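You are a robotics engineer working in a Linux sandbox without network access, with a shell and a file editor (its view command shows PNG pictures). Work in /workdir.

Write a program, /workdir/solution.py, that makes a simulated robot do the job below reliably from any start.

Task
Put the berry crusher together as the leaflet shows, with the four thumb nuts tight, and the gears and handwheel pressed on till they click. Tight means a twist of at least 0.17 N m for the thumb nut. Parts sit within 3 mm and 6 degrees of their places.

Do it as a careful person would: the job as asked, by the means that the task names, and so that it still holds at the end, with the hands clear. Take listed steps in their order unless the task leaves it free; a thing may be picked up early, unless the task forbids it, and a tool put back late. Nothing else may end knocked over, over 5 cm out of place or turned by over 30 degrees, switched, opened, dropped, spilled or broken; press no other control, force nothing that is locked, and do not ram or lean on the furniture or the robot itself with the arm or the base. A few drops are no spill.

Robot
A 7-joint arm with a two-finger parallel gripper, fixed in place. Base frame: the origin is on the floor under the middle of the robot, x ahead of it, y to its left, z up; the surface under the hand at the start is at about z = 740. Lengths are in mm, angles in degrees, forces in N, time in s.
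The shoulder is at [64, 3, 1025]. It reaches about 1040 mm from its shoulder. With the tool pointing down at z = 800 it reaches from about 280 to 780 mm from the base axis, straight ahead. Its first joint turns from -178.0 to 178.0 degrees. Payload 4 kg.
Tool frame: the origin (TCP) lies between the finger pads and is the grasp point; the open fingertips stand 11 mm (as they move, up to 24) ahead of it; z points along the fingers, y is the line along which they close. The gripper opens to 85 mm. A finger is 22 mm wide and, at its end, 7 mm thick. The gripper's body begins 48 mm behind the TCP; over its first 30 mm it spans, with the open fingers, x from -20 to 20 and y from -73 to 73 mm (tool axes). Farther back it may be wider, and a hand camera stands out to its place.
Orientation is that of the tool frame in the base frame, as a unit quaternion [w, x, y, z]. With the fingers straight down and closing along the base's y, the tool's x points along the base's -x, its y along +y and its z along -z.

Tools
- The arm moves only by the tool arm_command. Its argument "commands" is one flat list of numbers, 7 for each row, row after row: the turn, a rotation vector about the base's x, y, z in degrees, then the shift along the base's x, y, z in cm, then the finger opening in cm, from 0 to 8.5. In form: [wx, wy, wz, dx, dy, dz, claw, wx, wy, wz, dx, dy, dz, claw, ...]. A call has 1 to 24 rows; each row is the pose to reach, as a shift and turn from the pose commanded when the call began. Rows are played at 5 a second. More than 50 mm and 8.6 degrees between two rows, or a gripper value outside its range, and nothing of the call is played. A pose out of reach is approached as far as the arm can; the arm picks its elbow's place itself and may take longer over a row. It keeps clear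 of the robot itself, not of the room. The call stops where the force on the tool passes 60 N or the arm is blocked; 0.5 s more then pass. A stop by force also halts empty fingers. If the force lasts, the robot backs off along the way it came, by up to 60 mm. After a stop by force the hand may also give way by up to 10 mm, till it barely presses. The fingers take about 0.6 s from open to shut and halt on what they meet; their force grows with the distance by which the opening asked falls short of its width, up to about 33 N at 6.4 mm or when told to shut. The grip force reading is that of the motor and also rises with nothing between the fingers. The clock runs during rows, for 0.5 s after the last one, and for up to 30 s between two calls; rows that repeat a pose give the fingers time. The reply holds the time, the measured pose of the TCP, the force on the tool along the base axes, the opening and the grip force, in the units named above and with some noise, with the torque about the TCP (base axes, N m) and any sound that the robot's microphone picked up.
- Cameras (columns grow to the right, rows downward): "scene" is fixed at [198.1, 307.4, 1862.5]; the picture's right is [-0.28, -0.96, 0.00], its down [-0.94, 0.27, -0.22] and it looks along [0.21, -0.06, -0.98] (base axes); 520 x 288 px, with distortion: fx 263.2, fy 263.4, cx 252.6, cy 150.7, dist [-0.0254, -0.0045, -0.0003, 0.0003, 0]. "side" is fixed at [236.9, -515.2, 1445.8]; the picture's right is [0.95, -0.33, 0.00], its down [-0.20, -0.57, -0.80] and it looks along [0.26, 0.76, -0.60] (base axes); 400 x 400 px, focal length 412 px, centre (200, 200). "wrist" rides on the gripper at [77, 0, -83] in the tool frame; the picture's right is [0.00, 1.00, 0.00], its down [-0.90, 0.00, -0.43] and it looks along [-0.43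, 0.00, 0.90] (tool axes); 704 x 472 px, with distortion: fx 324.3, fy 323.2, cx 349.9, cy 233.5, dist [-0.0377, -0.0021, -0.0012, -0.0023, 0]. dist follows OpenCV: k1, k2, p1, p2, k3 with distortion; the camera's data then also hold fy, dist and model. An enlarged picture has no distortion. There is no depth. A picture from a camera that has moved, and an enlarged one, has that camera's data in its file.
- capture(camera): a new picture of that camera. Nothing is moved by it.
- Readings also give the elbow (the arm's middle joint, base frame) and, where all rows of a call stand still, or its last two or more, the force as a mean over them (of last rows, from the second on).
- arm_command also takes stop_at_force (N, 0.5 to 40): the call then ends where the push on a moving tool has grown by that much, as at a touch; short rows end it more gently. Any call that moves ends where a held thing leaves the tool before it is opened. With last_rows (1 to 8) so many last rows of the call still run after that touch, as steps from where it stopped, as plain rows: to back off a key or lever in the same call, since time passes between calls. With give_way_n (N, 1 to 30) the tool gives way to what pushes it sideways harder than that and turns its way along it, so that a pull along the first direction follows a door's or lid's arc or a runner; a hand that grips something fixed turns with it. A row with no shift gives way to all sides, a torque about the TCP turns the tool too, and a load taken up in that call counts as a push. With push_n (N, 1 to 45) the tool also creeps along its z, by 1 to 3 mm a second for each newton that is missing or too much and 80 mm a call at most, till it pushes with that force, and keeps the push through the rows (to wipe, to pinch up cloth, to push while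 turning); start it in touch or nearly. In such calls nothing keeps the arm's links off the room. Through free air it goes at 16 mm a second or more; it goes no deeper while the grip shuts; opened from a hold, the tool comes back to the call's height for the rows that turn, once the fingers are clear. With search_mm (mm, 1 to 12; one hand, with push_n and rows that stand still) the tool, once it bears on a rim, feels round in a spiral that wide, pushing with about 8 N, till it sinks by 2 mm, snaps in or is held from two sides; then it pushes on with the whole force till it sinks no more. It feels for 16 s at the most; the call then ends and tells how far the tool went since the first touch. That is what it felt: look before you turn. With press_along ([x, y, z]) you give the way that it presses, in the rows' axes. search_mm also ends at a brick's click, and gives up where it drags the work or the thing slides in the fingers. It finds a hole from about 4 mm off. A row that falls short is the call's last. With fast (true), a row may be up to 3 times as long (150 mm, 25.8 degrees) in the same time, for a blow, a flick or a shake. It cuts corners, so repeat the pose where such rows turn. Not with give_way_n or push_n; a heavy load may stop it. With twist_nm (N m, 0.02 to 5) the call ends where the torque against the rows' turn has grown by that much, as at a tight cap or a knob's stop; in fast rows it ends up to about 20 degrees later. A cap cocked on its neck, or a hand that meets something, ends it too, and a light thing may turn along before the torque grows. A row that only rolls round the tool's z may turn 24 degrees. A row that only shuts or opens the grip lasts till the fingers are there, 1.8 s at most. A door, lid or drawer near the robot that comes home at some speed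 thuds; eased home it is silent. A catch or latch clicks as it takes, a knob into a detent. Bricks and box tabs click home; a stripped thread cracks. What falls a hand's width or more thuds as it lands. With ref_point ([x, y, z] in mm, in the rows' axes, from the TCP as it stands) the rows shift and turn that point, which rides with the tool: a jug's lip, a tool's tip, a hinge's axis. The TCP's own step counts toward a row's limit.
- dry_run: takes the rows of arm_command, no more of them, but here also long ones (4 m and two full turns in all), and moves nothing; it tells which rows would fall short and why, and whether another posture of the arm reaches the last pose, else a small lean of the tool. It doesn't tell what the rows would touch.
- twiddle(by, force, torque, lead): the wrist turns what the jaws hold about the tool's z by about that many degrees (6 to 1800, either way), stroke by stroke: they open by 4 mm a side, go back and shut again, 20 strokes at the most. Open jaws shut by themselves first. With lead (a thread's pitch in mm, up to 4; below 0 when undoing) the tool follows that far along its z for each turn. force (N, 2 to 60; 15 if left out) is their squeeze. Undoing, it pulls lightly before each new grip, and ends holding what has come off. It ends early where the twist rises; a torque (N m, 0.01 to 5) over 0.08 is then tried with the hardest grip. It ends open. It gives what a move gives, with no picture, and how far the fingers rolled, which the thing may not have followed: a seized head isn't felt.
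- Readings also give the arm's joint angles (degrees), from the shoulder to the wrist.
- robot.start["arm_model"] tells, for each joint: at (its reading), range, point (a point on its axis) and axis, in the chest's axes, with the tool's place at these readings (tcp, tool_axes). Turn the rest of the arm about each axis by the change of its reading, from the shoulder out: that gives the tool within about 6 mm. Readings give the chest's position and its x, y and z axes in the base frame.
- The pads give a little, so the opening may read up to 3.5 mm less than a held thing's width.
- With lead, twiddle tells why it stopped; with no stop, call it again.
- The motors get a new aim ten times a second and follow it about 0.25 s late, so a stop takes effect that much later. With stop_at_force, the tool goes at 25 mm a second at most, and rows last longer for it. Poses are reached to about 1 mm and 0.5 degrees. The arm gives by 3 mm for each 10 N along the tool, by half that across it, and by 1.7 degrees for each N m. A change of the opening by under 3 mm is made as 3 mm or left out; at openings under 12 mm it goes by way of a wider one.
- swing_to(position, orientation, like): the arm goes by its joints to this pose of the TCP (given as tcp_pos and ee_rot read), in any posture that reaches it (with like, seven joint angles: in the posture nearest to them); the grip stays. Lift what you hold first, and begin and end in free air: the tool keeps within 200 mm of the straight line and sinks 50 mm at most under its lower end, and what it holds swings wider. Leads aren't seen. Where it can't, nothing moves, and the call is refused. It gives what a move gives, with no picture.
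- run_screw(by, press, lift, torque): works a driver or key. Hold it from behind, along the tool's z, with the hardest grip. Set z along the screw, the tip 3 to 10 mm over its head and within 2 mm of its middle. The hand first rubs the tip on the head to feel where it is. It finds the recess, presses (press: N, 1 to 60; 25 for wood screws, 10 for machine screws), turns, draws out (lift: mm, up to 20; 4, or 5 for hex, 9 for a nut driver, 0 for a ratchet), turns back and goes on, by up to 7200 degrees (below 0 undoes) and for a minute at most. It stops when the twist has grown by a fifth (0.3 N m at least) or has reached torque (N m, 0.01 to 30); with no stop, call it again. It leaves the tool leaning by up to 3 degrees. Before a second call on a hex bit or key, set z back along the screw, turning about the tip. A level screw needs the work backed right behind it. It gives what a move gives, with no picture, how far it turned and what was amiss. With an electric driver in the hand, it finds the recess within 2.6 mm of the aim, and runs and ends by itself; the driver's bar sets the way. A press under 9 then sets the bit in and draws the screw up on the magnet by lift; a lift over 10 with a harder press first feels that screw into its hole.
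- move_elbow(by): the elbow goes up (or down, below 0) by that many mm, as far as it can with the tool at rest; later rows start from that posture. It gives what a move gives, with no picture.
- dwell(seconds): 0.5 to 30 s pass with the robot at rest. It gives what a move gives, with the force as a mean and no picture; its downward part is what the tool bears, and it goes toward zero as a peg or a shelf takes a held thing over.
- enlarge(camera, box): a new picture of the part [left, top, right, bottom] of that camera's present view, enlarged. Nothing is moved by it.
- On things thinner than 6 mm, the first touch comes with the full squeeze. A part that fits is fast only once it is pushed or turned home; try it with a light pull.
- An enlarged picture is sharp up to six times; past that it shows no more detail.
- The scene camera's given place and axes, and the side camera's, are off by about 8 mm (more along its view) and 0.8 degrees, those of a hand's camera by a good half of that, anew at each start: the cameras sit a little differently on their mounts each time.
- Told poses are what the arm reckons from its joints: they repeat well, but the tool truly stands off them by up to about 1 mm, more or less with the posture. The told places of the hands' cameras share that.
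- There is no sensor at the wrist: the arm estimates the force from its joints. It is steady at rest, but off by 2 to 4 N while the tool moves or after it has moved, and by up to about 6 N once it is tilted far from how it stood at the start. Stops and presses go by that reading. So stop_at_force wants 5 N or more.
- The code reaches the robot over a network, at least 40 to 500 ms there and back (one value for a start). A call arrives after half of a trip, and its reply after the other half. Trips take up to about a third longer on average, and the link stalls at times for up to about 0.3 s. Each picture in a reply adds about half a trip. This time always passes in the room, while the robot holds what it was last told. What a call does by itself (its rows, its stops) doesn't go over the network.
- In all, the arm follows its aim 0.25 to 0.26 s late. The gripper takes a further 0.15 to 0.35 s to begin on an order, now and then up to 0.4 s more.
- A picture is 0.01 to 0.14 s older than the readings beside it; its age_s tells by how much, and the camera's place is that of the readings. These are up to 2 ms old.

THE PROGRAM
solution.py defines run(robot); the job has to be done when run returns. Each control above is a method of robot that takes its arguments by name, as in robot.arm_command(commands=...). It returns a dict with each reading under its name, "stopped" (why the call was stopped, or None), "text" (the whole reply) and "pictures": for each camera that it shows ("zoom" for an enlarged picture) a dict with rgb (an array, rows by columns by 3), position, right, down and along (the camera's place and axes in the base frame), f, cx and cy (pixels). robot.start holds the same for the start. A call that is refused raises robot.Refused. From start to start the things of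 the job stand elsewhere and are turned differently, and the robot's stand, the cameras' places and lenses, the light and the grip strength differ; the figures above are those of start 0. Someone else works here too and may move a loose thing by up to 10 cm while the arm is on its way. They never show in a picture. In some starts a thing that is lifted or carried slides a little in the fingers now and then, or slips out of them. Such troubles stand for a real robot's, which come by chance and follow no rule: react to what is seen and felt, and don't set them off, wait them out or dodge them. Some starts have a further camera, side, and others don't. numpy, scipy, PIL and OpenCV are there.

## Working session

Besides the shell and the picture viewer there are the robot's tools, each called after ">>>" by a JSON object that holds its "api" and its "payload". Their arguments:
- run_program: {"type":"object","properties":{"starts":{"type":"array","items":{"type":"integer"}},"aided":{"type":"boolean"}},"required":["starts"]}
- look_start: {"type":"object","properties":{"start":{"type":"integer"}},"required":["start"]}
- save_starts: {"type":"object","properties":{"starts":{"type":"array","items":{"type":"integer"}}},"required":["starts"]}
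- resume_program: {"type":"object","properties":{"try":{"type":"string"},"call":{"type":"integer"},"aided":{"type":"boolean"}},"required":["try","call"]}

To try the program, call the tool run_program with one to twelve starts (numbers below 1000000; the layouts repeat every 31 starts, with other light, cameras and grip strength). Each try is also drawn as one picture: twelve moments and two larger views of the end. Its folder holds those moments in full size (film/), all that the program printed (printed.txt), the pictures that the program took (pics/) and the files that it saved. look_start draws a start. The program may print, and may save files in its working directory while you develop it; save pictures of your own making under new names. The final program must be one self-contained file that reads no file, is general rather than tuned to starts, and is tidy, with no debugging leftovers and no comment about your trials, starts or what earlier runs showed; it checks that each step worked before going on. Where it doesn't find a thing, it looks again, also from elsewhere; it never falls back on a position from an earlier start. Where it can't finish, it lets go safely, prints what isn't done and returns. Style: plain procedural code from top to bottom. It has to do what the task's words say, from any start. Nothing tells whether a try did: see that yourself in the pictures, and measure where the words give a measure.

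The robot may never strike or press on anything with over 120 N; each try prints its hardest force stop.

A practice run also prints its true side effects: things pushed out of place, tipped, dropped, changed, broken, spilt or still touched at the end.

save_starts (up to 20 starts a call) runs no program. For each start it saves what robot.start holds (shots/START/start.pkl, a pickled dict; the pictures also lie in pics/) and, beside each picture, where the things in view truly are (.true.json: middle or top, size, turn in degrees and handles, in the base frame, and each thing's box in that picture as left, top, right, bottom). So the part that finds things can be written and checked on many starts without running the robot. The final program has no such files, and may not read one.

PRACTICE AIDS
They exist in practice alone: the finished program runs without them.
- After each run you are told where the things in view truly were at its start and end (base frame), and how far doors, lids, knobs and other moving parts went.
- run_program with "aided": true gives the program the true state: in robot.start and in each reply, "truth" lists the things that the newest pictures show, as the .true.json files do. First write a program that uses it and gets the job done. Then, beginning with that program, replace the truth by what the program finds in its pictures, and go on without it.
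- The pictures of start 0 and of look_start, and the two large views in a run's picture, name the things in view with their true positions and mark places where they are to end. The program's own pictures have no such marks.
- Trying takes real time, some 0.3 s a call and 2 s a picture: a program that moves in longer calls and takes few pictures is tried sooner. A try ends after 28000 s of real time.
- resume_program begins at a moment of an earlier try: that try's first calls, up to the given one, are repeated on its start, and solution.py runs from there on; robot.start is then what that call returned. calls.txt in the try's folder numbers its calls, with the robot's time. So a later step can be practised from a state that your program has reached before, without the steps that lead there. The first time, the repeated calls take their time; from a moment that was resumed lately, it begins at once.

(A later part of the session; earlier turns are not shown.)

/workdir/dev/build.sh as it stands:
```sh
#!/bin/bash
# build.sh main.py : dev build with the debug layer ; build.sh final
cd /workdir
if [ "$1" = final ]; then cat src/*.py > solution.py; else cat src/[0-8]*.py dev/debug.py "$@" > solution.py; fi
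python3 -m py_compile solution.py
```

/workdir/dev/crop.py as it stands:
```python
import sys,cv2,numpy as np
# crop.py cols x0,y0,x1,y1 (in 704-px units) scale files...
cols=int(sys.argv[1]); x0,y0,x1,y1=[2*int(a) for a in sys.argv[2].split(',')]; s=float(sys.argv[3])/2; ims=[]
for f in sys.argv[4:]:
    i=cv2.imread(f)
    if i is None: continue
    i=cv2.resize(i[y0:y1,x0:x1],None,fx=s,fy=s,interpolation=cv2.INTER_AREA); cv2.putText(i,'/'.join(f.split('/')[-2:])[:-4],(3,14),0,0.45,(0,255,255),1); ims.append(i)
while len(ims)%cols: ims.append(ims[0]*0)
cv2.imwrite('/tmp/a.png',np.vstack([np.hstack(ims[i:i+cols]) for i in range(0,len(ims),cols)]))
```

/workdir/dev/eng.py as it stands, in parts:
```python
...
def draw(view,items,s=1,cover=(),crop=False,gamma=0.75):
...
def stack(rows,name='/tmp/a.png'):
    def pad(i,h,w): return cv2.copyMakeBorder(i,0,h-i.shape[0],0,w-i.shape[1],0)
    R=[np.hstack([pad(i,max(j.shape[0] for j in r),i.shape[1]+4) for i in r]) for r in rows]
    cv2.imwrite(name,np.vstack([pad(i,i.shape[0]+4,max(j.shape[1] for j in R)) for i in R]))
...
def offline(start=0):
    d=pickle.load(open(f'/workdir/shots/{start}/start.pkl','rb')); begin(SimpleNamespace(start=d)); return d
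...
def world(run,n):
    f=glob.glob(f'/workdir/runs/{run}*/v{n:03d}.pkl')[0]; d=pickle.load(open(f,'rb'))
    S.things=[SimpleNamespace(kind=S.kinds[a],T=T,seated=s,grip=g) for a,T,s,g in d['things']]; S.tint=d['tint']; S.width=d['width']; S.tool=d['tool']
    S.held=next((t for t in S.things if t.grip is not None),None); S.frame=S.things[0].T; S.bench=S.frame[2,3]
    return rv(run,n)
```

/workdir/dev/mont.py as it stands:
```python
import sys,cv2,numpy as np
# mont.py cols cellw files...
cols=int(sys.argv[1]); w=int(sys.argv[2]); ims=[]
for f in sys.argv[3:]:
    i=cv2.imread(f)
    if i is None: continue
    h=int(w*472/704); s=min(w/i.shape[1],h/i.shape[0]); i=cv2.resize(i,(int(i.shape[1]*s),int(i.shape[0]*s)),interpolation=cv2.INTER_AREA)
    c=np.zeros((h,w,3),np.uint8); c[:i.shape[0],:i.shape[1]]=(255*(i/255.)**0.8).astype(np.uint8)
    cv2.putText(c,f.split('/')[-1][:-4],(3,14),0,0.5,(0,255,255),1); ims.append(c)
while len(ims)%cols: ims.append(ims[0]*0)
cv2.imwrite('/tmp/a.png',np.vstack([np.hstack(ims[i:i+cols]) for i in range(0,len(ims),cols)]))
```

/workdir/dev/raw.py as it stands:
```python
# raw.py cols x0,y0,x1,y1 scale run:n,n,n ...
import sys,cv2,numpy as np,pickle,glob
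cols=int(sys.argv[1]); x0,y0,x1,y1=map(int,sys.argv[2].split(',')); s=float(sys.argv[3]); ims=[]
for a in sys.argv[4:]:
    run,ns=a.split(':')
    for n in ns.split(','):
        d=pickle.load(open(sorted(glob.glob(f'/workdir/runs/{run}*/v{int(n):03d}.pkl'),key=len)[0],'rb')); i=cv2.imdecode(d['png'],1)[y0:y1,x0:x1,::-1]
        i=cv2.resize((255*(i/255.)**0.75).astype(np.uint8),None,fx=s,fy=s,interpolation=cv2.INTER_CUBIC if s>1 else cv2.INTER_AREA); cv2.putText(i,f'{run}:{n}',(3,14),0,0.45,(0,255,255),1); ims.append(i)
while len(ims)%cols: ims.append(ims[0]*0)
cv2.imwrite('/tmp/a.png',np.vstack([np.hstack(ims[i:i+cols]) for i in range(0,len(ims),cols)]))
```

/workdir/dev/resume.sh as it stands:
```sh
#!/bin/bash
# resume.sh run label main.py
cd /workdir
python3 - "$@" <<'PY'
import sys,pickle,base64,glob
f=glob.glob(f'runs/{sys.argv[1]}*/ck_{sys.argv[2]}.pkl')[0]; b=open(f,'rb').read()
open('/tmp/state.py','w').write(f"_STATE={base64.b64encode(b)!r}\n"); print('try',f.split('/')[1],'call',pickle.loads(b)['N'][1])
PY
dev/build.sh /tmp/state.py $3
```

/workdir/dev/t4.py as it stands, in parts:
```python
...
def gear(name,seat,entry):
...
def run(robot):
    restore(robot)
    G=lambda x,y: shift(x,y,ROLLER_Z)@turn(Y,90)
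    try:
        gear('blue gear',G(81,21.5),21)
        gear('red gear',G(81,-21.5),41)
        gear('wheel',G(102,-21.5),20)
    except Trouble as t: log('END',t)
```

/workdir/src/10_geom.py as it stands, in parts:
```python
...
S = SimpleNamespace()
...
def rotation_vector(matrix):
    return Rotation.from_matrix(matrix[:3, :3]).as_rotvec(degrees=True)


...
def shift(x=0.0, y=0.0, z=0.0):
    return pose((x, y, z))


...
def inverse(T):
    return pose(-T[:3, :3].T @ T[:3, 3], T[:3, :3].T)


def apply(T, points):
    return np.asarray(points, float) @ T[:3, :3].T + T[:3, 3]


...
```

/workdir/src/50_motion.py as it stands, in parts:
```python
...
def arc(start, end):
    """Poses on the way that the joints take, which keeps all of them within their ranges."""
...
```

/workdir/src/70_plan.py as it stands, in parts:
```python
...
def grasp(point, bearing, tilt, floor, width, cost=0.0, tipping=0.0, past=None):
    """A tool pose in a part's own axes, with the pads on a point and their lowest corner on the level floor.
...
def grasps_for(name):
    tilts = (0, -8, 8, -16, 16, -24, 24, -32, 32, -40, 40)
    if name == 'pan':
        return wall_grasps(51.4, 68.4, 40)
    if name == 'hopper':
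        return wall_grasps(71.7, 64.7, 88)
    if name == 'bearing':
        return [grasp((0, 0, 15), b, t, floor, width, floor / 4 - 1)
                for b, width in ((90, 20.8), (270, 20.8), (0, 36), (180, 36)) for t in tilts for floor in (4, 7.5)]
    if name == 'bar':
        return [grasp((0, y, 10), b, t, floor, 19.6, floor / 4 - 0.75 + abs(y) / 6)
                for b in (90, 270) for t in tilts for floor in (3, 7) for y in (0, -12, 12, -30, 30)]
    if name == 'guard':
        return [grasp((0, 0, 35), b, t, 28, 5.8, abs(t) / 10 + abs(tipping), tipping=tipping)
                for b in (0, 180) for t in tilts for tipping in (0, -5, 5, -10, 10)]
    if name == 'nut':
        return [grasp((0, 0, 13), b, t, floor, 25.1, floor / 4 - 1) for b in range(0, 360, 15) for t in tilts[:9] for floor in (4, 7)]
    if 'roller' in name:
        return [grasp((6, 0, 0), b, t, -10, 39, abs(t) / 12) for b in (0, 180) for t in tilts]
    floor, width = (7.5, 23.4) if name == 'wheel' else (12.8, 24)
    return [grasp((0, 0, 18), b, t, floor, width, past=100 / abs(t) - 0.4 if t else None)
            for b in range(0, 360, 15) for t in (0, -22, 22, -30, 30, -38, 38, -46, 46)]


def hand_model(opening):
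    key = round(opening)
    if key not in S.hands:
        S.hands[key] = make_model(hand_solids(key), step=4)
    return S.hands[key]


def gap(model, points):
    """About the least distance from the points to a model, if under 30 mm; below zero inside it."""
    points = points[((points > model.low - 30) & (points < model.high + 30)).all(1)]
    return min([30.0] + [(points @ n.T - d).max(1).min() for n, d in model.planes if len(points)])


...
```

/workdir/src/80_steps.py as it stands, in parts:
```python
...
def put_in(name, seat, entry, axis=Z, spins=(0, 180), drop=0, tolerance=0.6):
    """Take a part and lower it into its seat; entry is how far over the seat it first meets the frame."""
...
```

View /tmp/a.png

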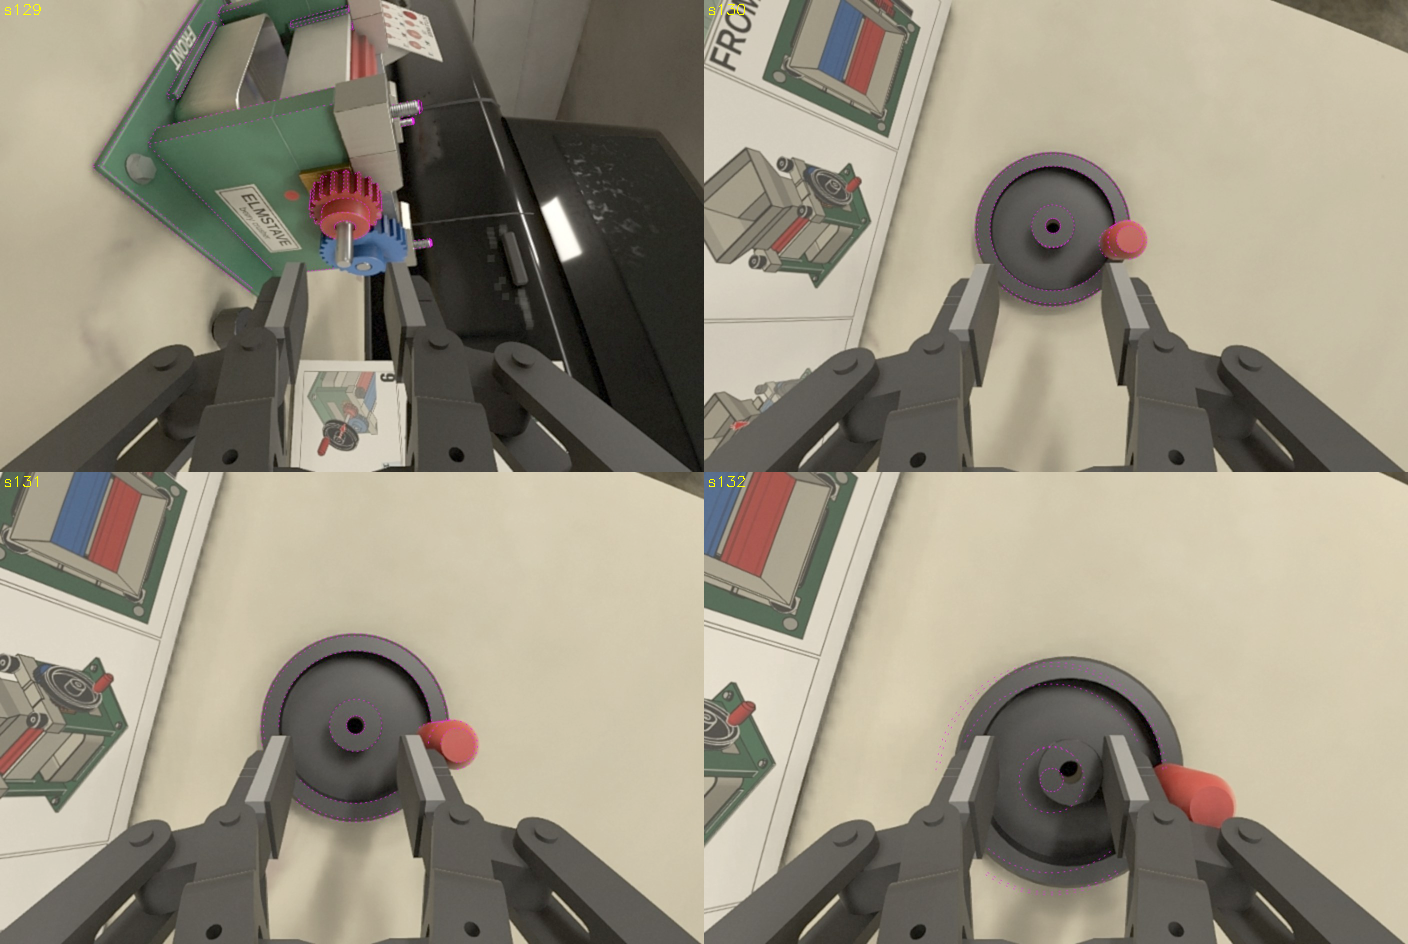

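```bash
cd /workdir && python3 - <<'EOF'
p='src/70_plan.py'; s=open(p).read()
s=s.replace('''    return [grasp((0, 0, 18), b, t, floor, width, past=100 / abs(t) - 0.4 if t else None)
            for b in range(0, 360, 15) for t in (0, -22, 22, -30, 30, -38, 38, -46, 46)]''','''    grasps = [grasp((0, 0, 18), b, t, floor, width, past=100 / abs(t) - 0.4 if t else None)
              for b in range(0, 360, 15) for t in (0, -22, 22, -30, 30, -38, 38, -46, 46)]
    points = S.kinds[name].model.points
    handle = points[points[:, 2] > 25]
    return [g for g in grasps if gap(hand_model(width + 16), apply(inverse(g.G), handle)) > 8]''')
open(p,'w').write(s)
p='dev/t4.py'; s=open(p).read()
s=s.replace("        gear('blue gear',G(81,21.5),21)\n        gear('red gear',G(81,-21.5),41)\n","").replace("'click'","'snap'")
s=s.replace("G(102,-21.5),20)\n","G(102,-21.5),20)\n        put_in('hopper',shift(0,0,113),26,tolerance=0.8)\n")
open(p,'w').write(s)
EOF
dev/resume.sh 016_start2 red dev/t4.py
```

```text
try 016_start2 call 393
```

>>> {"api": "resume_program", "payload": {"try": "016_start2", "call": 393}}

```text
start 2: the program ran to its end; ended at 868 s after 69 calls; force stops 0; side effects: none; picture: runs/017_start2/film.png
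truly, at the start (base frame, mm): juice pan middle [401.0, 425.0, 760.0], turned -34.0 degrees; bronze bearing middle [304.0, 296.0, 753.0], turned -154.0 degrees; bronze bearing middle [135.0, 345.0, 753.0], turned -101.0 degrees; bronze bearing middle [382.0, 99.0, 753.0], turned 117.0 degrees; bronze bearing middle [619.0, 531.0, 753.0], turned -164.0 degrees; splash guard middle [206.0, 400.0, 764.0], turned -7.0 degrees; clamp bar middle [392.0, 152.0, 751.0], turned 45.0 degrees; splash guard middle [212.0, 446.0, 764.0], turned -7.0 degrees; clamp bar middle [622.0, 395.0, 751.0], turned 17.0 degrees; red roller middle [584.0, 37.0, 759.0], turned 34.0 degrees; blue roller middle [665.0, 82.0, 759.0], turned 45.0 degrees; hopper middle [243.0, 660.0, 784.0], turned -133.0 degrees; thumb nut middle [396.0, 246.0, 750.0], turned -31.0 degrees; thumb nut middle [633.0, 203.0, 750.0], turned -107.0 degrees; thumb nut middle [543.0, -70.0, 750.0], turned -115.0 degrees; thumb nut middle [707.0, -45.0, 750.0], turned 166.0 degrees
truly, at the end (base frame, mm): juice pan middle [524.0, 282.0, 765.0], turned 135.0 degrees; bronze bearing middle [490.0, 347.0, 823.0], turned 135.0 degrees; bronze bearing middle [586.0, 250.0, 823.0], turned 134.0 degrees; bronze bearing middle [556.0, 219.0, 823.0], turned -45.0 degrees; splash guard middle [489.0, 250.0, 816.0], turned -45.0 degrees; clamp bar middle [475.0, 331.0, 848.0], turned -45.0 degrees; splash guard middle [557.0, 315.0, 816.0], turned 135.0 degrees; clamp bar middle [572.0, 235.0, 848.0], turned -44.0 degrees; red roller middle [522.0, 253.0, 829.0], turned -135.0 degrees; blue roller middle [545.0, 291.0, 829.0], turned -136.0 degrees; hopper middle [524.0, 282.0, 897.0], turned 135.0 degrees; thumb nut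 middle [396.0, 246.0, 750.0], turned -31.0 degrees; thumb nut middle [633.0, 203.0, 750.0], turned -107.0 degrees; thumb nut middle [543.0, -70.0, 750.0], turned -115.0 degrees; thumb nut middle [707.0, -45.0, 750.0], turned 166.0 degrees; red gear middle [572.0, 203.0, 829.0], turned 45.0 degrees
```

```bash
cd /workdir && cat runs/017_start2/log.txt | grep -v -E '^(ee_rot|elbow|chest|joints allow|    creep|   view)' | cut -c1-230
```

```text
PLAN wheel 38 39.4 1.52 [[-0.62, -0.76, 0.2], [0.0, 0.26, 0.97], [-0.79, 0.59, -0.16], [134.61, -29.12, 91.54]] (array([ -13.12169184,   75.19487964,    0.        ,   67.74176945,
        -67.57668039,   95.00911355, -136.27908827]), 121.89985575346611)
  refit wheel [-0.42, 0.75, 0.6] -0.61 z 0.6 met 0.87
  refit wheel [-0.07, -0.25, 0.63] -0.01 z 1.23 met 0.78
  refit wheel [-0.02, -0.1, 0.2] -0.02 z 1.43 met 0.76
  closed 24.0 [-0.7, -1.0, -0.5] off [-0.03, -0.5, 0.43]
  grip [-0.1, -0.0, -0.1] [0.0, -0.2, -0.3] 0.79 | [-0.1, -0.1, -0.2] [0.1, -0.2, -0.2] 0.8 |
  lifted 24.0 [1.1, -1.4, -3.1] [0.33, -0.06, -0.08]
  grip [0.3, 0.7, 0.1] [0.1, 0.0, 0.2] 0.73 | [0.4, 0.7, 0.0] [0.0, 0.1, 0.2] 0.75 |
  frame [-0.29, -0.11, 0.82] 0.07 0.75
  grip [-0.0, -0.2, -0.3] [0.0, 0.0, -0.2] 0.74 | [0.1, -0.2, -0.5] [0.0, -0.0, -0.2] 0.77 |
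  frame [-0.62, 0.01, 0.15] 0.05 0.67
lined tcp [155.89, -28.91, 91.55] gear [123.11, -21.35, 89.82] [1.0, 0.0, 0.0] F [2.96, -8.06, -0.5] 24.0 [-13.4, 77.0, 1.7, 62.3, -68.2, 98.1, -139.0]
== checkpoint whe_over call 425 t 800.4 j [-13.0, 77.0, 2.0, 62.0, -68.0, 98.0, -139.0]
   >> 426 arm_command heard: snap
touch tcp [135.52, -29.04, 91.35] gear [102.78, -21.34, 89.62] [1.0, -0.0, 0.0] F [6.15, -6.86, -1.4] 24.0 [-12.6, 75.2, 1.3, 67.8, -68.5, 95.8, -136.0]
  grip [0.2, -0.2, 0.1] [-0.2, -0.2, -0.1] 0.78 | [0.2, -0.2, 0.1] [-0.1, -0.1, -0.1] 0.79 |
seen tcp [135.52, -29.04, 91.35] gear [102.57, -21.41, 89.42] [1.0, -0.01, 0.0] F [6.15, -6.86, -1.4] 24.0 [-12.6, 75.2, 1.3, 67.8, -68.5, 95.8, -136.0]
   >> 428 arm_command stopped in row 7: the force on the tool changed by as much as was asked; the commanded pose now lies on the row's line, as far along as the tool got
push15 tcp [135.45, -30.1, 91.35] gear [102.61, -22.02, 89.27] [1.0, -0.02, 0.01] F [4.87, -7.0, -1.6] 24.0 [-12.8, 74.7, 1.3, 69.0, -68.7, 95.0, -135.3]
  grip [-0.0, 0.2, 0.1] [-0.1, 0.6, 0.2] 0.78 | [-0.0, 0.2, 0.2] [-0.2, 0.7, 0.2] 0.77 |
seen tcp [135.45, -30.1, 91.35] gear [102.56, -22.08, 89.6] [1.0, -0.01, 0.0] F [4.87, -7.0, -1.6] 24.0 [-12.8, 74.7, 1.3, 69.0, -68.7, 95.0, -135.3]
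push25 tcp [135.31, -30.38, 91.65] gear [102.48, -22.15, 89.76] [1.0, -0.02, 0.01] F [22.91, -4.26, -1.8] 24.0 [-12.9, 74.3, 1.3, 69.8, -68.8, 94.5, -134.8]
  grip [0.0, -0.0, 0.1] [-0.1, 0.4, 0.0] 0.78 | [0.0, -0.0, 0.1] [-0.1, 0.5, 0.0] 0.76 |
seen tcp [135.31, -30.38, 91.65] gear [102.4, -22.28, 89.78] [1.0, -0.01, 0.0] F [22.91, -4.26, -1.8] 24.0 [-12.9, 74.3, 1.3, 69.8, -68.8, 94.5, -134.8]
push35 tcp [135.31, -30.38, 91.65] gear [102.4, -22.29, 89.7] [1.0, -0.01, 0.01] F [22.84, -4.33, -1.8] 24.0 [-12.9, 74.3, 1.3, 69.9, -68.8, 94.5, -134.8]
  grip [-0.0, 0.1, 0.0] [-0.1, 0.1, 0.1] 0.76 | [-0.0, 0.1, 0.0] [-0.1, 0.1, 0.0] 0.77 |
seen tcp [135.31, -30.38, 91.65] gear [102.4, -22.28, 89.83] [1.0, -0.01, 0.0] F [22.84, -4.33, -1.8] 24.0 [-12.9, 74.3, 1.3, 69.9, -68.8, 94.5, -134.8]
eased tcp [135.17, -30.24, 91.95] gear [102.26, -22.15, 90.04] [1.0, -0.01, 0.0] F [3.32, -6.86, -0.5] 24.0 [-12.9, 74.2, 1.3, 69.9, -68.7, 94.4, -135.0]
  frame [-0.76, -0.28, 0.2] 0.12 0.64
  SEAT wheel [0.45, 0.44, 1.05] [-0.17, 0.6, 0.15] 0.84
== checkpoint whe call 437 t 818.2 j [-16.0, 75.0, 2.0, 66.0, -67.0, 99.0, -137.0]
PLAN hopper 0 23 0.0 [[-0.0, -0.0, -1.0], [-0.0, -64.7, 205.74]]
  refit hopper [-1.78, -1.94, 0.28] 0.08 z 0.28 met 0.87
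  refit hopper [0.11, -0.12, 0.18] 0.02 z 0.46 met 0.93
  refit hopper [-0.06, 0.04, -0.14] -0.01 z 0.33 met 0.91
  closed 2.7 [-2.1, -2.5, 1.0] off [0.1, 0.22, 0.38]
  grip [-0.1, 0.2, 0.0] [-0.2, -0.6, 0.0] 0.95 | [0.1, 0.2, 0.2] [-0.2, 1.1, 0.0] 0.86 |
  lifted 2.7 [-1.3, -0.3, -3.5] [-0.01, -0.33, 0.02]
  grip [0.2, -0.2, 0.0] [-0.0, 0.8, -0.1] 0.95 | [0.3, -0.2, -0.1] [0.1, 1.5, -0.1] 0.93 |
  frame [0.47, 0.02, 0.28] -0.06 0.92
  grip [-0.3, -0.2, 0.1] [-0.0, 0.7, -0.0] 0.89 | [-0.3, -0.2, 0.4] [0.0, 0.7, -0.0] 0.93 |
  frame [0.25, 0.11, 0.29] -0.04 0.89
  lowered 0 [0.31, -0.35, 1.13] [-1.4, 0.2, -1.6]
  grip [-0.2, -0.0, 0.0] [0.3, 0.0, 0.0] 0.89 | [-0.2, 0.0, -0.9] [-0.0, 0.0, 0.0] 0.87 |
  frame [0.17, -0.14, 0.02] -0.01 0.42
  SEAT hopper [1.18, 0.08, 0.77] [0.12, -0.76, 0.07] 0.83
```

```bash
cd /workdir && ls runs/017_start2/s*.jpg | tr '\n' ' '; python3 dev/mont.py 3 470 runs/017_start2/s{132,134,140,143,144,145,146,147,148}.jpg
```

```text
runs/017_start2/s130.jpg runs/017_start2/s131.jpg runs/017_start2/s132.jpg runs/017_start2/s133.jpg runs/017_start2/s134.jpg runs/017_start2/s135.jpg runs/017_start2/s136.jpg runs/017_start2/s137.jpg runs/017_start2/s138.jpg runs/017_start2/s139.jpg runs/017_start2/s140.jpg runs/017_start2/s141.jpg runs/017_start2/s142.jpg runs/017_start2/s143.jpg runs/017_start2/s144.jpg runs/017_start2/s145.jpg runs/017_start2/s146.jpg runs/017_start2/s147.jpg runs/017_start2/s148.jpg 
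```

View /tmp/a.png

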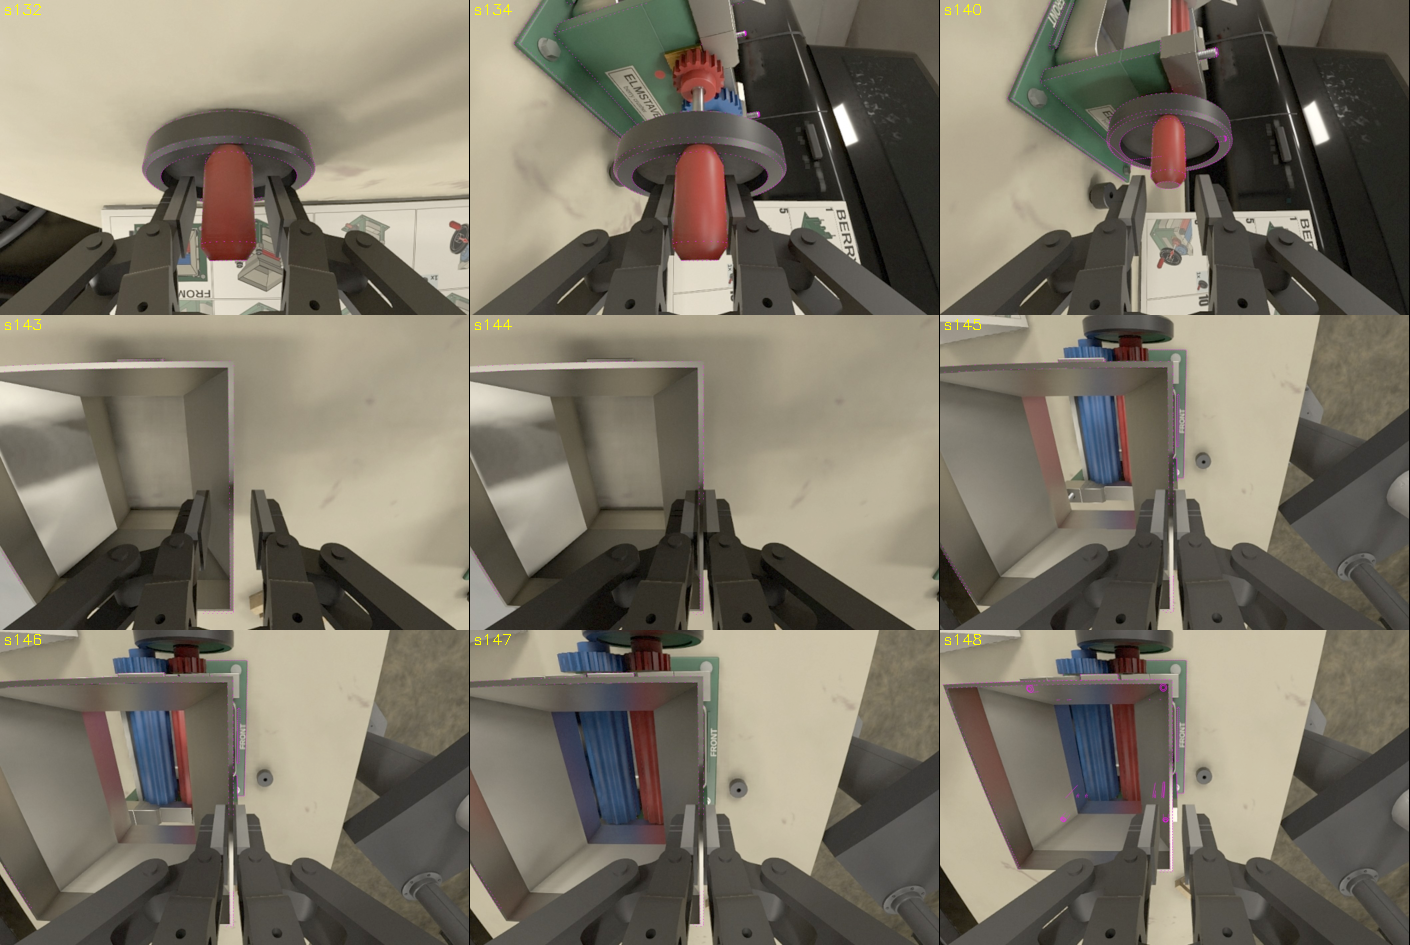

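```bash
cd /workdir
for s in 1 2 3 4 7 9; do echo "== $s"; awk '/^PLAN/{n=$2" "$3} /^  grip/{print n, $0}' runs/012_start$s/log.txt | python3 -c "
import sys,re
for l in sys.stdin:
    v=[float(x) for x in re.findall(r'-?\d+\.\d+',l.split('grip')[1])]
    if len(v)==14 and (max(map(abs,v[7:10]))>1.3 or max(map(abs,v[10:13]))>2.2): print(l.split('grip')[0].strip(),v[6],'|',v[7:10],v[10:13],v[13])
"; done
```

```text
== 1
pan 0 0.72 | [-6.7, 0.4, 11.0] [-0.1, -14.3, -0.0] 0.66
bearing 0 0.47 | [0.8, 0.1, 2.0] [-0.1, 0.7, 0.1] 0.73
blue roller 0.36 | [-0.1, 0.2, 1.3] [0.0, 11.9, 0.1] 0.5
red roller 0.33 | [1.6, -0.4, 5.3] [0.1, 1.3, -0.0] 0.65
red roller 0.51 | [-0.5, 0.4, 1.6] [-0.1, -3.4, 0.3] 0.6
guard 0 0.88 | [-0.8, 0.0, 1.9] [0.1, -1.9, 0.1] 0.89
guard 0 0.76 | [0.1, 0.1, 6.3] [-0.3, 4.3, 0.0] 0.94
guard 0 0.95 | [0.7, -0.1, -2.3] [-0.1, -4.8, -0.1] 0.98
guard 0 0.95 | [1.6, 0.3, -1.6] [-0.1, -7.4, 0.3] 0.97
guard 0 0.76 | [0.4, -0.0, 4.0] [0.6, 0.3, -0.3] 0.9
guard 0 0.95 | [-0.9, 0.1, 4.4] [-0.2, -3.8, 0.2] 0.94
bar -8 0.48 | [-0.8, 0.0, 6.2] [-0.1, 0.4, 0.3] 0.91
== 2
bearing -24 0.88 | [-0.7, -0.1, 0.3] [0.3, -2.3, -0.5] 0.78
bearing -24 0.89 | [-1.5, -0.2, 0.7] [-0.1, -4.5, 0.1] 0.88
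blue roller 0.65 | [1.8, 0.1, -2.2] [0.0, 0.5, -0.2] 0.65
guard 0 0.92 | [-0.8, 0.3, 2.2] [0.0, -1.9, -0.3] 0.98
guard 0 0.99 | [5.7, -0.3, 5.6] [0.0, 11.9, -0.1] 0.66
guard 0 0.98 | [-0.6, -0.1, 3.2] [-0.0, 0.9, 0.0] 0.95
guard 0 0.96 | [0.1, -0.0, 3.4] [0.0, 5.5, 0.3] 0.92
guard 0 0.94 | [-1.1, 0.3, 3.8] [-0.0, -3.4, -0.1] 0.95
guard 0 0.99 | [-1.4, 0.0, 3.5] [0.0, -2.4, -0.3] 0.96
guard 0 0.97 | [-5.2, -0.6, 1.5] [-0.0, 2.7, 0.1] 0.96
guard 0 0.88 | [2.6, 0.2, 4.0] [0.0, 4.8, 0.2] 0.92
== 3
pan 8 0.68 | [0.5, 0.1, 4.9] [-0.9, -0.2, -0.1] 0.9
pan 8 0.89 | [2.9, 0.1, 2.2] [-0.2, 8.8, 0.3] 0.85
bearing 0 0.7 | [-0.1, -0.1, 2.7] [0.1, -0.1, -0.3] 0.81
blue roller 0.61 | [0.3, -0.1, -1.9] [0.0, -2.2, 0.2] 0.63
red roller 0.65 | [0.9, -0.2, -1.6] [-0.0, 0.9, -0.1] 0.66
guard 0 0.86 | [-0.6, 0.2, -1.7] [0.1, 1.3, -0.3] 0.86
guard 0 0.83 | [0.5, -0.2, -3.1] [-0.0, -3.1, 0.1] 0.83
guard 0 0.76 | [0.4, 0.4, 6.2] [-0.1, 3.9, 0.1] 0.96
guard 0 0.93 | [-0.1, 0.1, -1.7] [0.0, -2.2, -0.2] 0.9
guard 0 0.93 | [2.6, -0.4, -4.5] [-0.0, -1.2, -0.1] 0.88
== 4
bearing 0 0.81 | [-3.5, -0.1, 3.2] [0.3, -2.2, 0.0] 0.78
bearing 0 0.8 | [-2.3, 0.2, 2.4] [-0.0, -1.4, -0.1] 0.81
guard 0 0.94 | [-0.7, 0.1, 6.1] [-0.2, 12.1, -0.3] 0.9
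guard 0 0.97 | [-0.6, 0.2, 0.4] [0.0, 2.9, -0.1] 0.94
guard 0 0.87 | [-0.9, 0.5, -5.7] [0.2, 6.1, 1.0] 0.61
guard 0 0.93 | [-1.8, -0.5, 2.7] [0.1, -1.7, -0.6] 0.93
guard 0 1.0 | [-1.5, -0.1, 4.0] [0.3, -3.6, -0.1] 0.98
== 7
pan 0 0.98 | [0.5, -0.3, -1.4] [-0.2, 1.4, -0.3] 0.98
guard 0 0.94 | [0.4, 0.2, -1.7] [0.0, 1.0, -0.4] 0.97
guard 0 0.94 | [4.5, 0.1, 2.1] [-0.0, -4.9, 0.1] 0.94
guard 0 0.97 | [-0.3, 0.3, 3.1] [-0.0, 1.6, -0.4] 0.94
guard 0 0.93 | [-0.2, -0.1, 3.6] [-0.0, 1.0, 0.3] 0.89
guard 0 0.92 | [-0.7, -0.2, 4.6] [0.1, 1.2, 0.3] 0.94
== 9
red roller 0.4 | [0.3, -0.1, 0.1] [0.0, -5.6, 0.1] 0.65
guard 0 0.95 | [-0.7, 0.2, 6.2] [0.1, 11.5, -0.1] 0.86
guard 0 0.96 | [-1.9, 0.0, 0.6] [-0.4, 4.8, 0.2] 0.93
guard 0 0.95 | [-0.7, -0.1, 2.0] [-0.4, 7.6, 0.2] 0.89
guard 0 0.96 | [-3.7, 0.6, 3.0] [-0.6, 7.8, -0.1] 0.91
guard 0 0.84 | [-1.6, -0.2, 3.9] [-1.1, 7.9, -0.1] 0.82
guard 0 0.9 | [-5.3, -0.1, 5.2] [0.0, -2.5, 0.3] 0.94
```

```bash
cd /workdir && grep -n -A42 "^PLAN guard" runs/012_start7/log.txt | grep -v "view" | cut -c1-200 | head -60
```

```text
267:PLAN guard 0 25.8 0.0 [[0.0, -0.0, -1.0], [-0.0, 47.8, 131.79]]
269-  refit guard [-0.05, -1.14, -0.19] -0.07 z -0.19 met 1.0
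271-  refit guard [0.07, -0.04, -0.39] 0.05 z -0.58 met 0.99
273-  refit guard [-0.09, -0.2, -0.04] -0.12 z -0.62 met 0.93
274-  closed 6.1 [1.1, 0.0, 0.3] off [-1.44, -0.38, 1.0]
276-  grip [-0.0, -0.0, -0.3] [-0.0, 0.1, 0.1] 0.93 | [0.1, 0.0, -0.5] [0.0, 0.2, 0.1] 0.94 |
277-  lifted 6.1 [2.1, -0.5, 0.7] [0.07, 0.18, 0.01]
279-  grip [-0.1, 0.2, -0.1] [0.0, -0.0, -0.4] 0.94 | [0.4, 0.2, -1.7] [0.0, 1.0, -0.4] 0.97 |
280-  frame [0.2, -0.09, 0.35] -0.01 0.74
282-  grip [0.0, 0.1, -0.1] [0.0, 0.2, 0.1] 0.94 | [4.5, 0.1, 2.1] [-0.0, -4.9, 0.1] 0.94 |
283-  frame [0.24, 0.01, 0.25] -0.01 0.74
284-    creep 10 [-0.26, -1.11, 0.0]
285-    creep 7 [-0.36, -1.01, 0.0]
286-    creep 3 [-0.66, 0.29, 0.0]
287-    creep 0 [0.44, 0.19, 0.0]
288-   >> 230 arm_command stopped in row 6: the force on the tool changed by as much as was asked; the commanded pose now lies on the row's line, as far along as the tool got
289-  lowered 21 [-0.41, -0.14, 17.54] [1.2, 0.8, 0.9]
291-  grip [0.1, 0.0, -0.1] [-0.0, 0.3, -0.0] 0.93 | [1.3, 0.0, -1.2] [0.0, 0.5, -0.0] 0.96 |
293-  frame [0.13, 0.07, 0.31] 0.01 0.73
294-  SEAT guard [-1.11, -1.22, -1.12] [-0.01, 0.36, -0.02] 1.0
295:PLAN guard 0 25.8 0.0 [[0.0, -0.0, -1.0], [-0.0, -47.8, 131.79]]
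297-  refit guard [0.12, -1.16, -0.21] 0.04 z -0.21 met 1.0
299-  refit guard [-0.21, -0.09, -0.21] -0.01 z -0.43 met 0.94
301-  refit guard [-0.16, -0.07, 0.04] -0.19 z -0.39 met 0.92
302-  closed 6.1 [1.1, -0.5, -1.1] off [-0.39, -0.38, 0.77]
304-  grip [0.0, 0.1, -0.3] [0.0, 0.1, -0.0] 0.92 | [0.1, 0.1, -0.6] [0.0, 0.2, -0.0] 0.93 |
305-  lifted 6.1 [2.4, 0.7, 1.5] [-0.17, 0.26, -0.03]
307-  grip [0.2, 0.2, 0.0] [0.1, 0.8, -0.4] 0.97 | [-0.3, 0.3, 3.1] [-0.0, 1.6, -0.4] 0.94 |
308-  frame [0.01, -0.24, -0.2] 0.04 0.79
310-  grip [0.3, -0.0, 0.1] [-0.0, 0.5, 0.1] 0.93 | [-0.2, -0.1, 3.6] [-0.0, 1.0, 0.3] 0.89 |
311-  frame [-0.22, -0.28, -0.03] 0.02 0.77
312-    creep 10 [-0.17, -0.11, 0.0]
313-    creep 7 [-0.07, -0.21, 0.0]
314-    creep 3 [-0.37, -0.21, 0.0]
315-    creep 0 [0.03, -0.11, 0.0]
316-   >> 255 arm_command stopped in row 6: the force on the tool changed by as much as was asked; the commanded pose now lies on the row's line, as far along as the tool got
317-  lowered 22 [0.09, 0.47, 15.83] [0.6, 0.9, 0.4]
319-  grip [0.2, -0.0, 0.1] [-0.0, 0.1, -0.1] 0.92 | [-0.7, -0.2, 4.6] [0.1, 1.2, 0.3] 0.94 |
321-  frame [-0.02, 0.09, -0.05] 0.01 0.69
322-  SEAT guard [-1.26, 1.53, 1.02] [0.36, 0.52, -0.25] 0.26
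323-== checkpoint guards call 259 t 419.2 j [27.0, 37.0, 16.0, 77.0, -13.0, 68.0, -99.0]
324-PLAN bar 8 35.6 0.32 [[0.0, -0.14, -0.99], [-68.0, 2.5, 134.8]]
326-  refit bar [-0.2, 0.5, 0.09] 0.14 z 0.09 met 0.96
328-  refit bar [-0.2, 0.09, 0.16] -0.04 z 0.25 met 0.94
330-  refit bar [0.07, 0.08, 0.11] -0.13 z 0.35 met 0.96
331-  closed 19.8 [1.8, 0.6, 1.6] off [-0.84, -0.74, 0.43]
333-  grip [-0.3, 0.3, -0.0] [0.4, -0.0, -0.1] 0.94 | [-0.3, 0.3, -0.0] [0.2, -0.0, -0.1] 0.94 |
334-  lifted 19.8 [1.8, -0.1, -0.9] [-0.04, 0.04, -0.05]
336-  grip [0.1, 0.1, -0.4] [-0.1, 0.1, -0.1] 0.94 | [0.3, 0.1, -0.7] [-0.0, 0.3, -0.1] 0.94 |
337-  frame [0.33, 0.39, 0.54] -0.01 0.78
```

```bash
cd /workdir && sed -n '288,293p;316,321p' runs/012_start7/log.txt | grep view; python3 dev/raw.py 4 310,30,400,440 3.2 012_start7:82,83,89,90
```

```text
   view 82 call 231
   view 83 call 234
   view 90 call 256
   view 91 call 259
```

View /tmp/a.png

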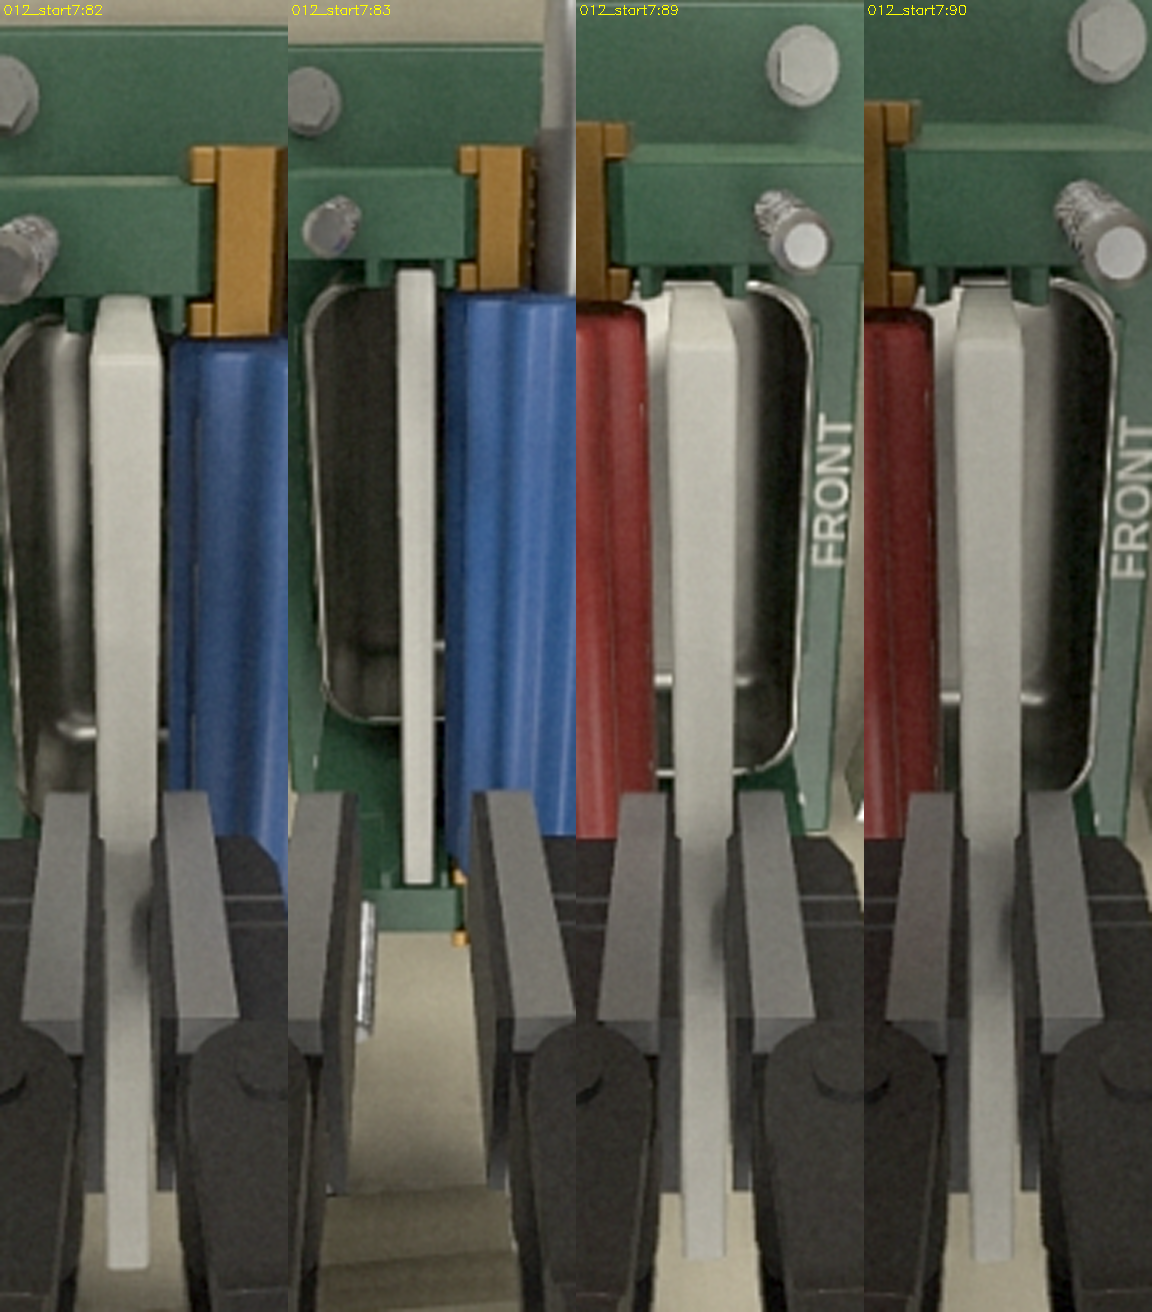

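```bash
cd /workdir && cat > /tmp/g.py <<'EOF'
exec(open('dev/eng.py').read())
offline(7); ims=[]
for n in (82,86,87,88,89,90):
    v=world('012_start7',n); th=S.held or [t for t in S.things if t.kind.name=='guard' and not t.seated][0]
    T=v.tool@th.grip if S.held else th.T
    print(n,apply(inverse(S.frame),T[:3,3]), rotation_vector(inverse(S.frame)@T))
    im=draw(v,[(th.kind.model,T),(S.kinds['frame'].model,S.frame)],5)
    ims.append(np.vstack([im[85*5:160*5,330*5:376*5],im[385*5:440*5,330*5:376*5]]))
stack([ims])
EOF
python3 /tmp/g.py
```

```text
82 [ 0.25 48.   94.77] [ 0.36 -0.45 -0.13]
86 [-275.08 -148.12    3.57] [  0.     0.   153.44]
87 [-274.63 -147.52    3.62] [ -0.17  -0.7  153.36]
88 [ -0.4  -48.32 130.12] [-0.39  0.49  0.21]
89 [ -0.38 -48.33 109.41] [-0.33  0.5   0.3 ]
90 [ -1.28 -47.61  93.82] [-0.    1.27  0.39]
```

View /tmp/a.png

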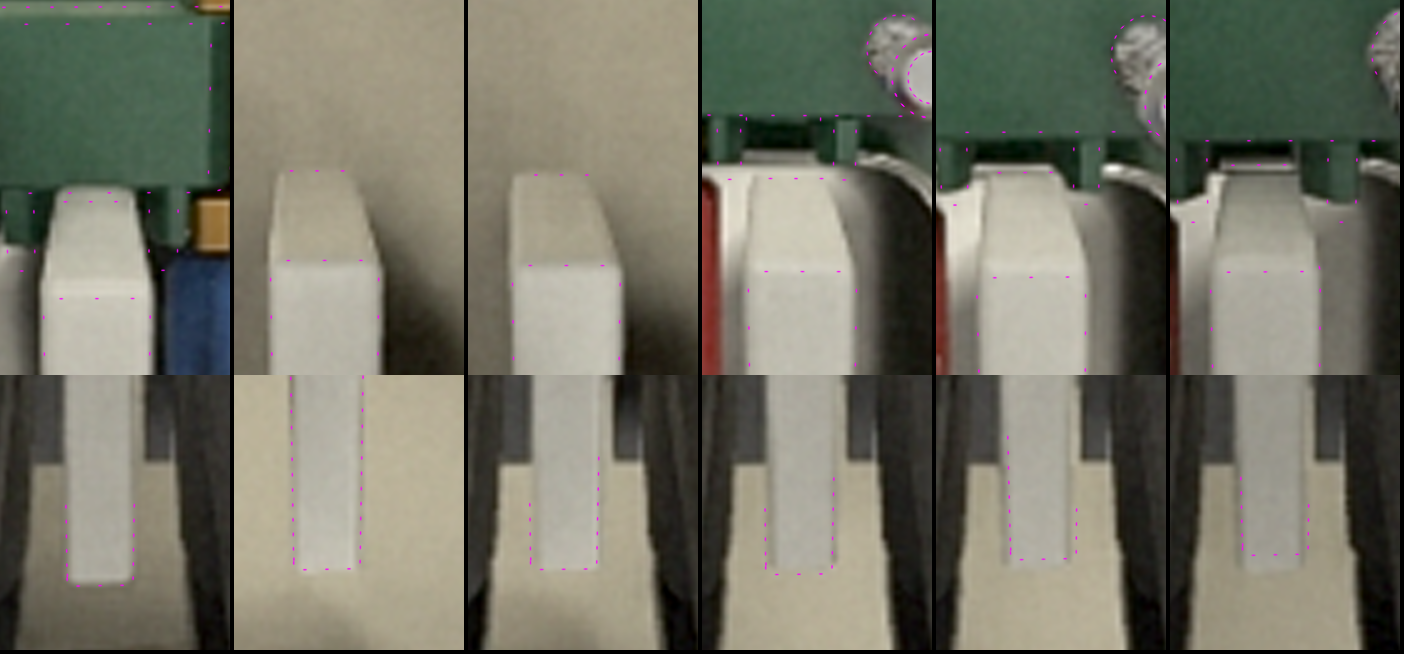

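```bash
cd /workdir && grep -A28 "^PLAN red" runs/012_start9/log.txt | grep -v creep | cut -c1-150;  grep -A16 "^PLAN blue" runs/012_start2/log.txt | grep view | tr '\n' ' '
```

```text
PLAN red roller 16 55 1.97 [[-0.28, 0.79, -0.55], [9.97, -32.83, 97.43]]
   view 68 call 199
  refit red roller [1.15, 0.22, 0.6] 0.41 z 0.6 met 0.62
   view 69 call 201
  refit red roller [-0.1, -0.27, 0.73] 0.0 z 1.33 met 0.66
   view 70 call 203
  refit red roller [0.18, -0.13, 0.48] -0.02 z 1.81 met 0.67
  closed 38.4 [-1.5, -1.1, 1.3] off [-0.32, -0.6, 0.27]
   view 71 call 205
  grip [0.1, -0.3, 0.1] [0.0, 0.2, -0.0] 0.64 | [0.2, -0.3, 0.2] [0.0, 0.2, -0.0] 0.64 |
  lifted 38.4 [-1.6, 0.2, -4.0] [-0.2, -0.28, -0.16]
   view 72 call 208
  grip [-0.1, -0.1, 0.0] [0.0, 0.1, 0.1] 0.63 | [-0.3, -0.2, 0.3] [0.0, -0.2, 0.1] 0.64 |
  frame [0.02, 0.14, 0.15] 0.01 0.77
   view 73 call 210
  grip [-0.2, -0.0, -0.0] [0.0, -0.3, 0.0] 0.62 | [-0.4, -0.0, 0.0] [0.0, -0.8, 0.1] 0.62 |
  frame [0.01, 0.18, 0.12] 0.03 0.71
   >> 215 arm_command stopped in row 5: the force on the tool changed by as much as was asked; the commanded pose now lies on the row's line, as far a
  lowered 0 [1.02, -1.29, 17.59] [-4.7, -2.1, -1.4]
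   view 74 call 216
  grip [0.2, 0.3, 0.1] [-0.1, -1.8, -0.3] 0.4 | [0.3, -0.1, 0.1] [0.0, -5.6, 0.1] 0.65 |
   view 75 call 219
  frame [-0.09, 0.6, 0.28] 0.01 0.67
  SEAT red roller [-2.77, -1.05, 0.39] [0.02, 0.78, 0.09] 0.28
== checkpoint rollers call 219 t 318.4 j [2.0, 36.0, -2.0, 137.0, -117.0, 52.0, 73.0]
   view 60 call 180    view 61 call 182    view 62 call 184    view 63 call 186    view 64 call 189    view 65 call 191 
```

```bash
cd /workdir && python3 dev/crop.py 4 240,0,470,472 1.5 runs/012_start9/s0{70,73,74,75}.jpg runs/012_start2/s0{61,63,65,67}.jpg
```

```text
(no output)
```

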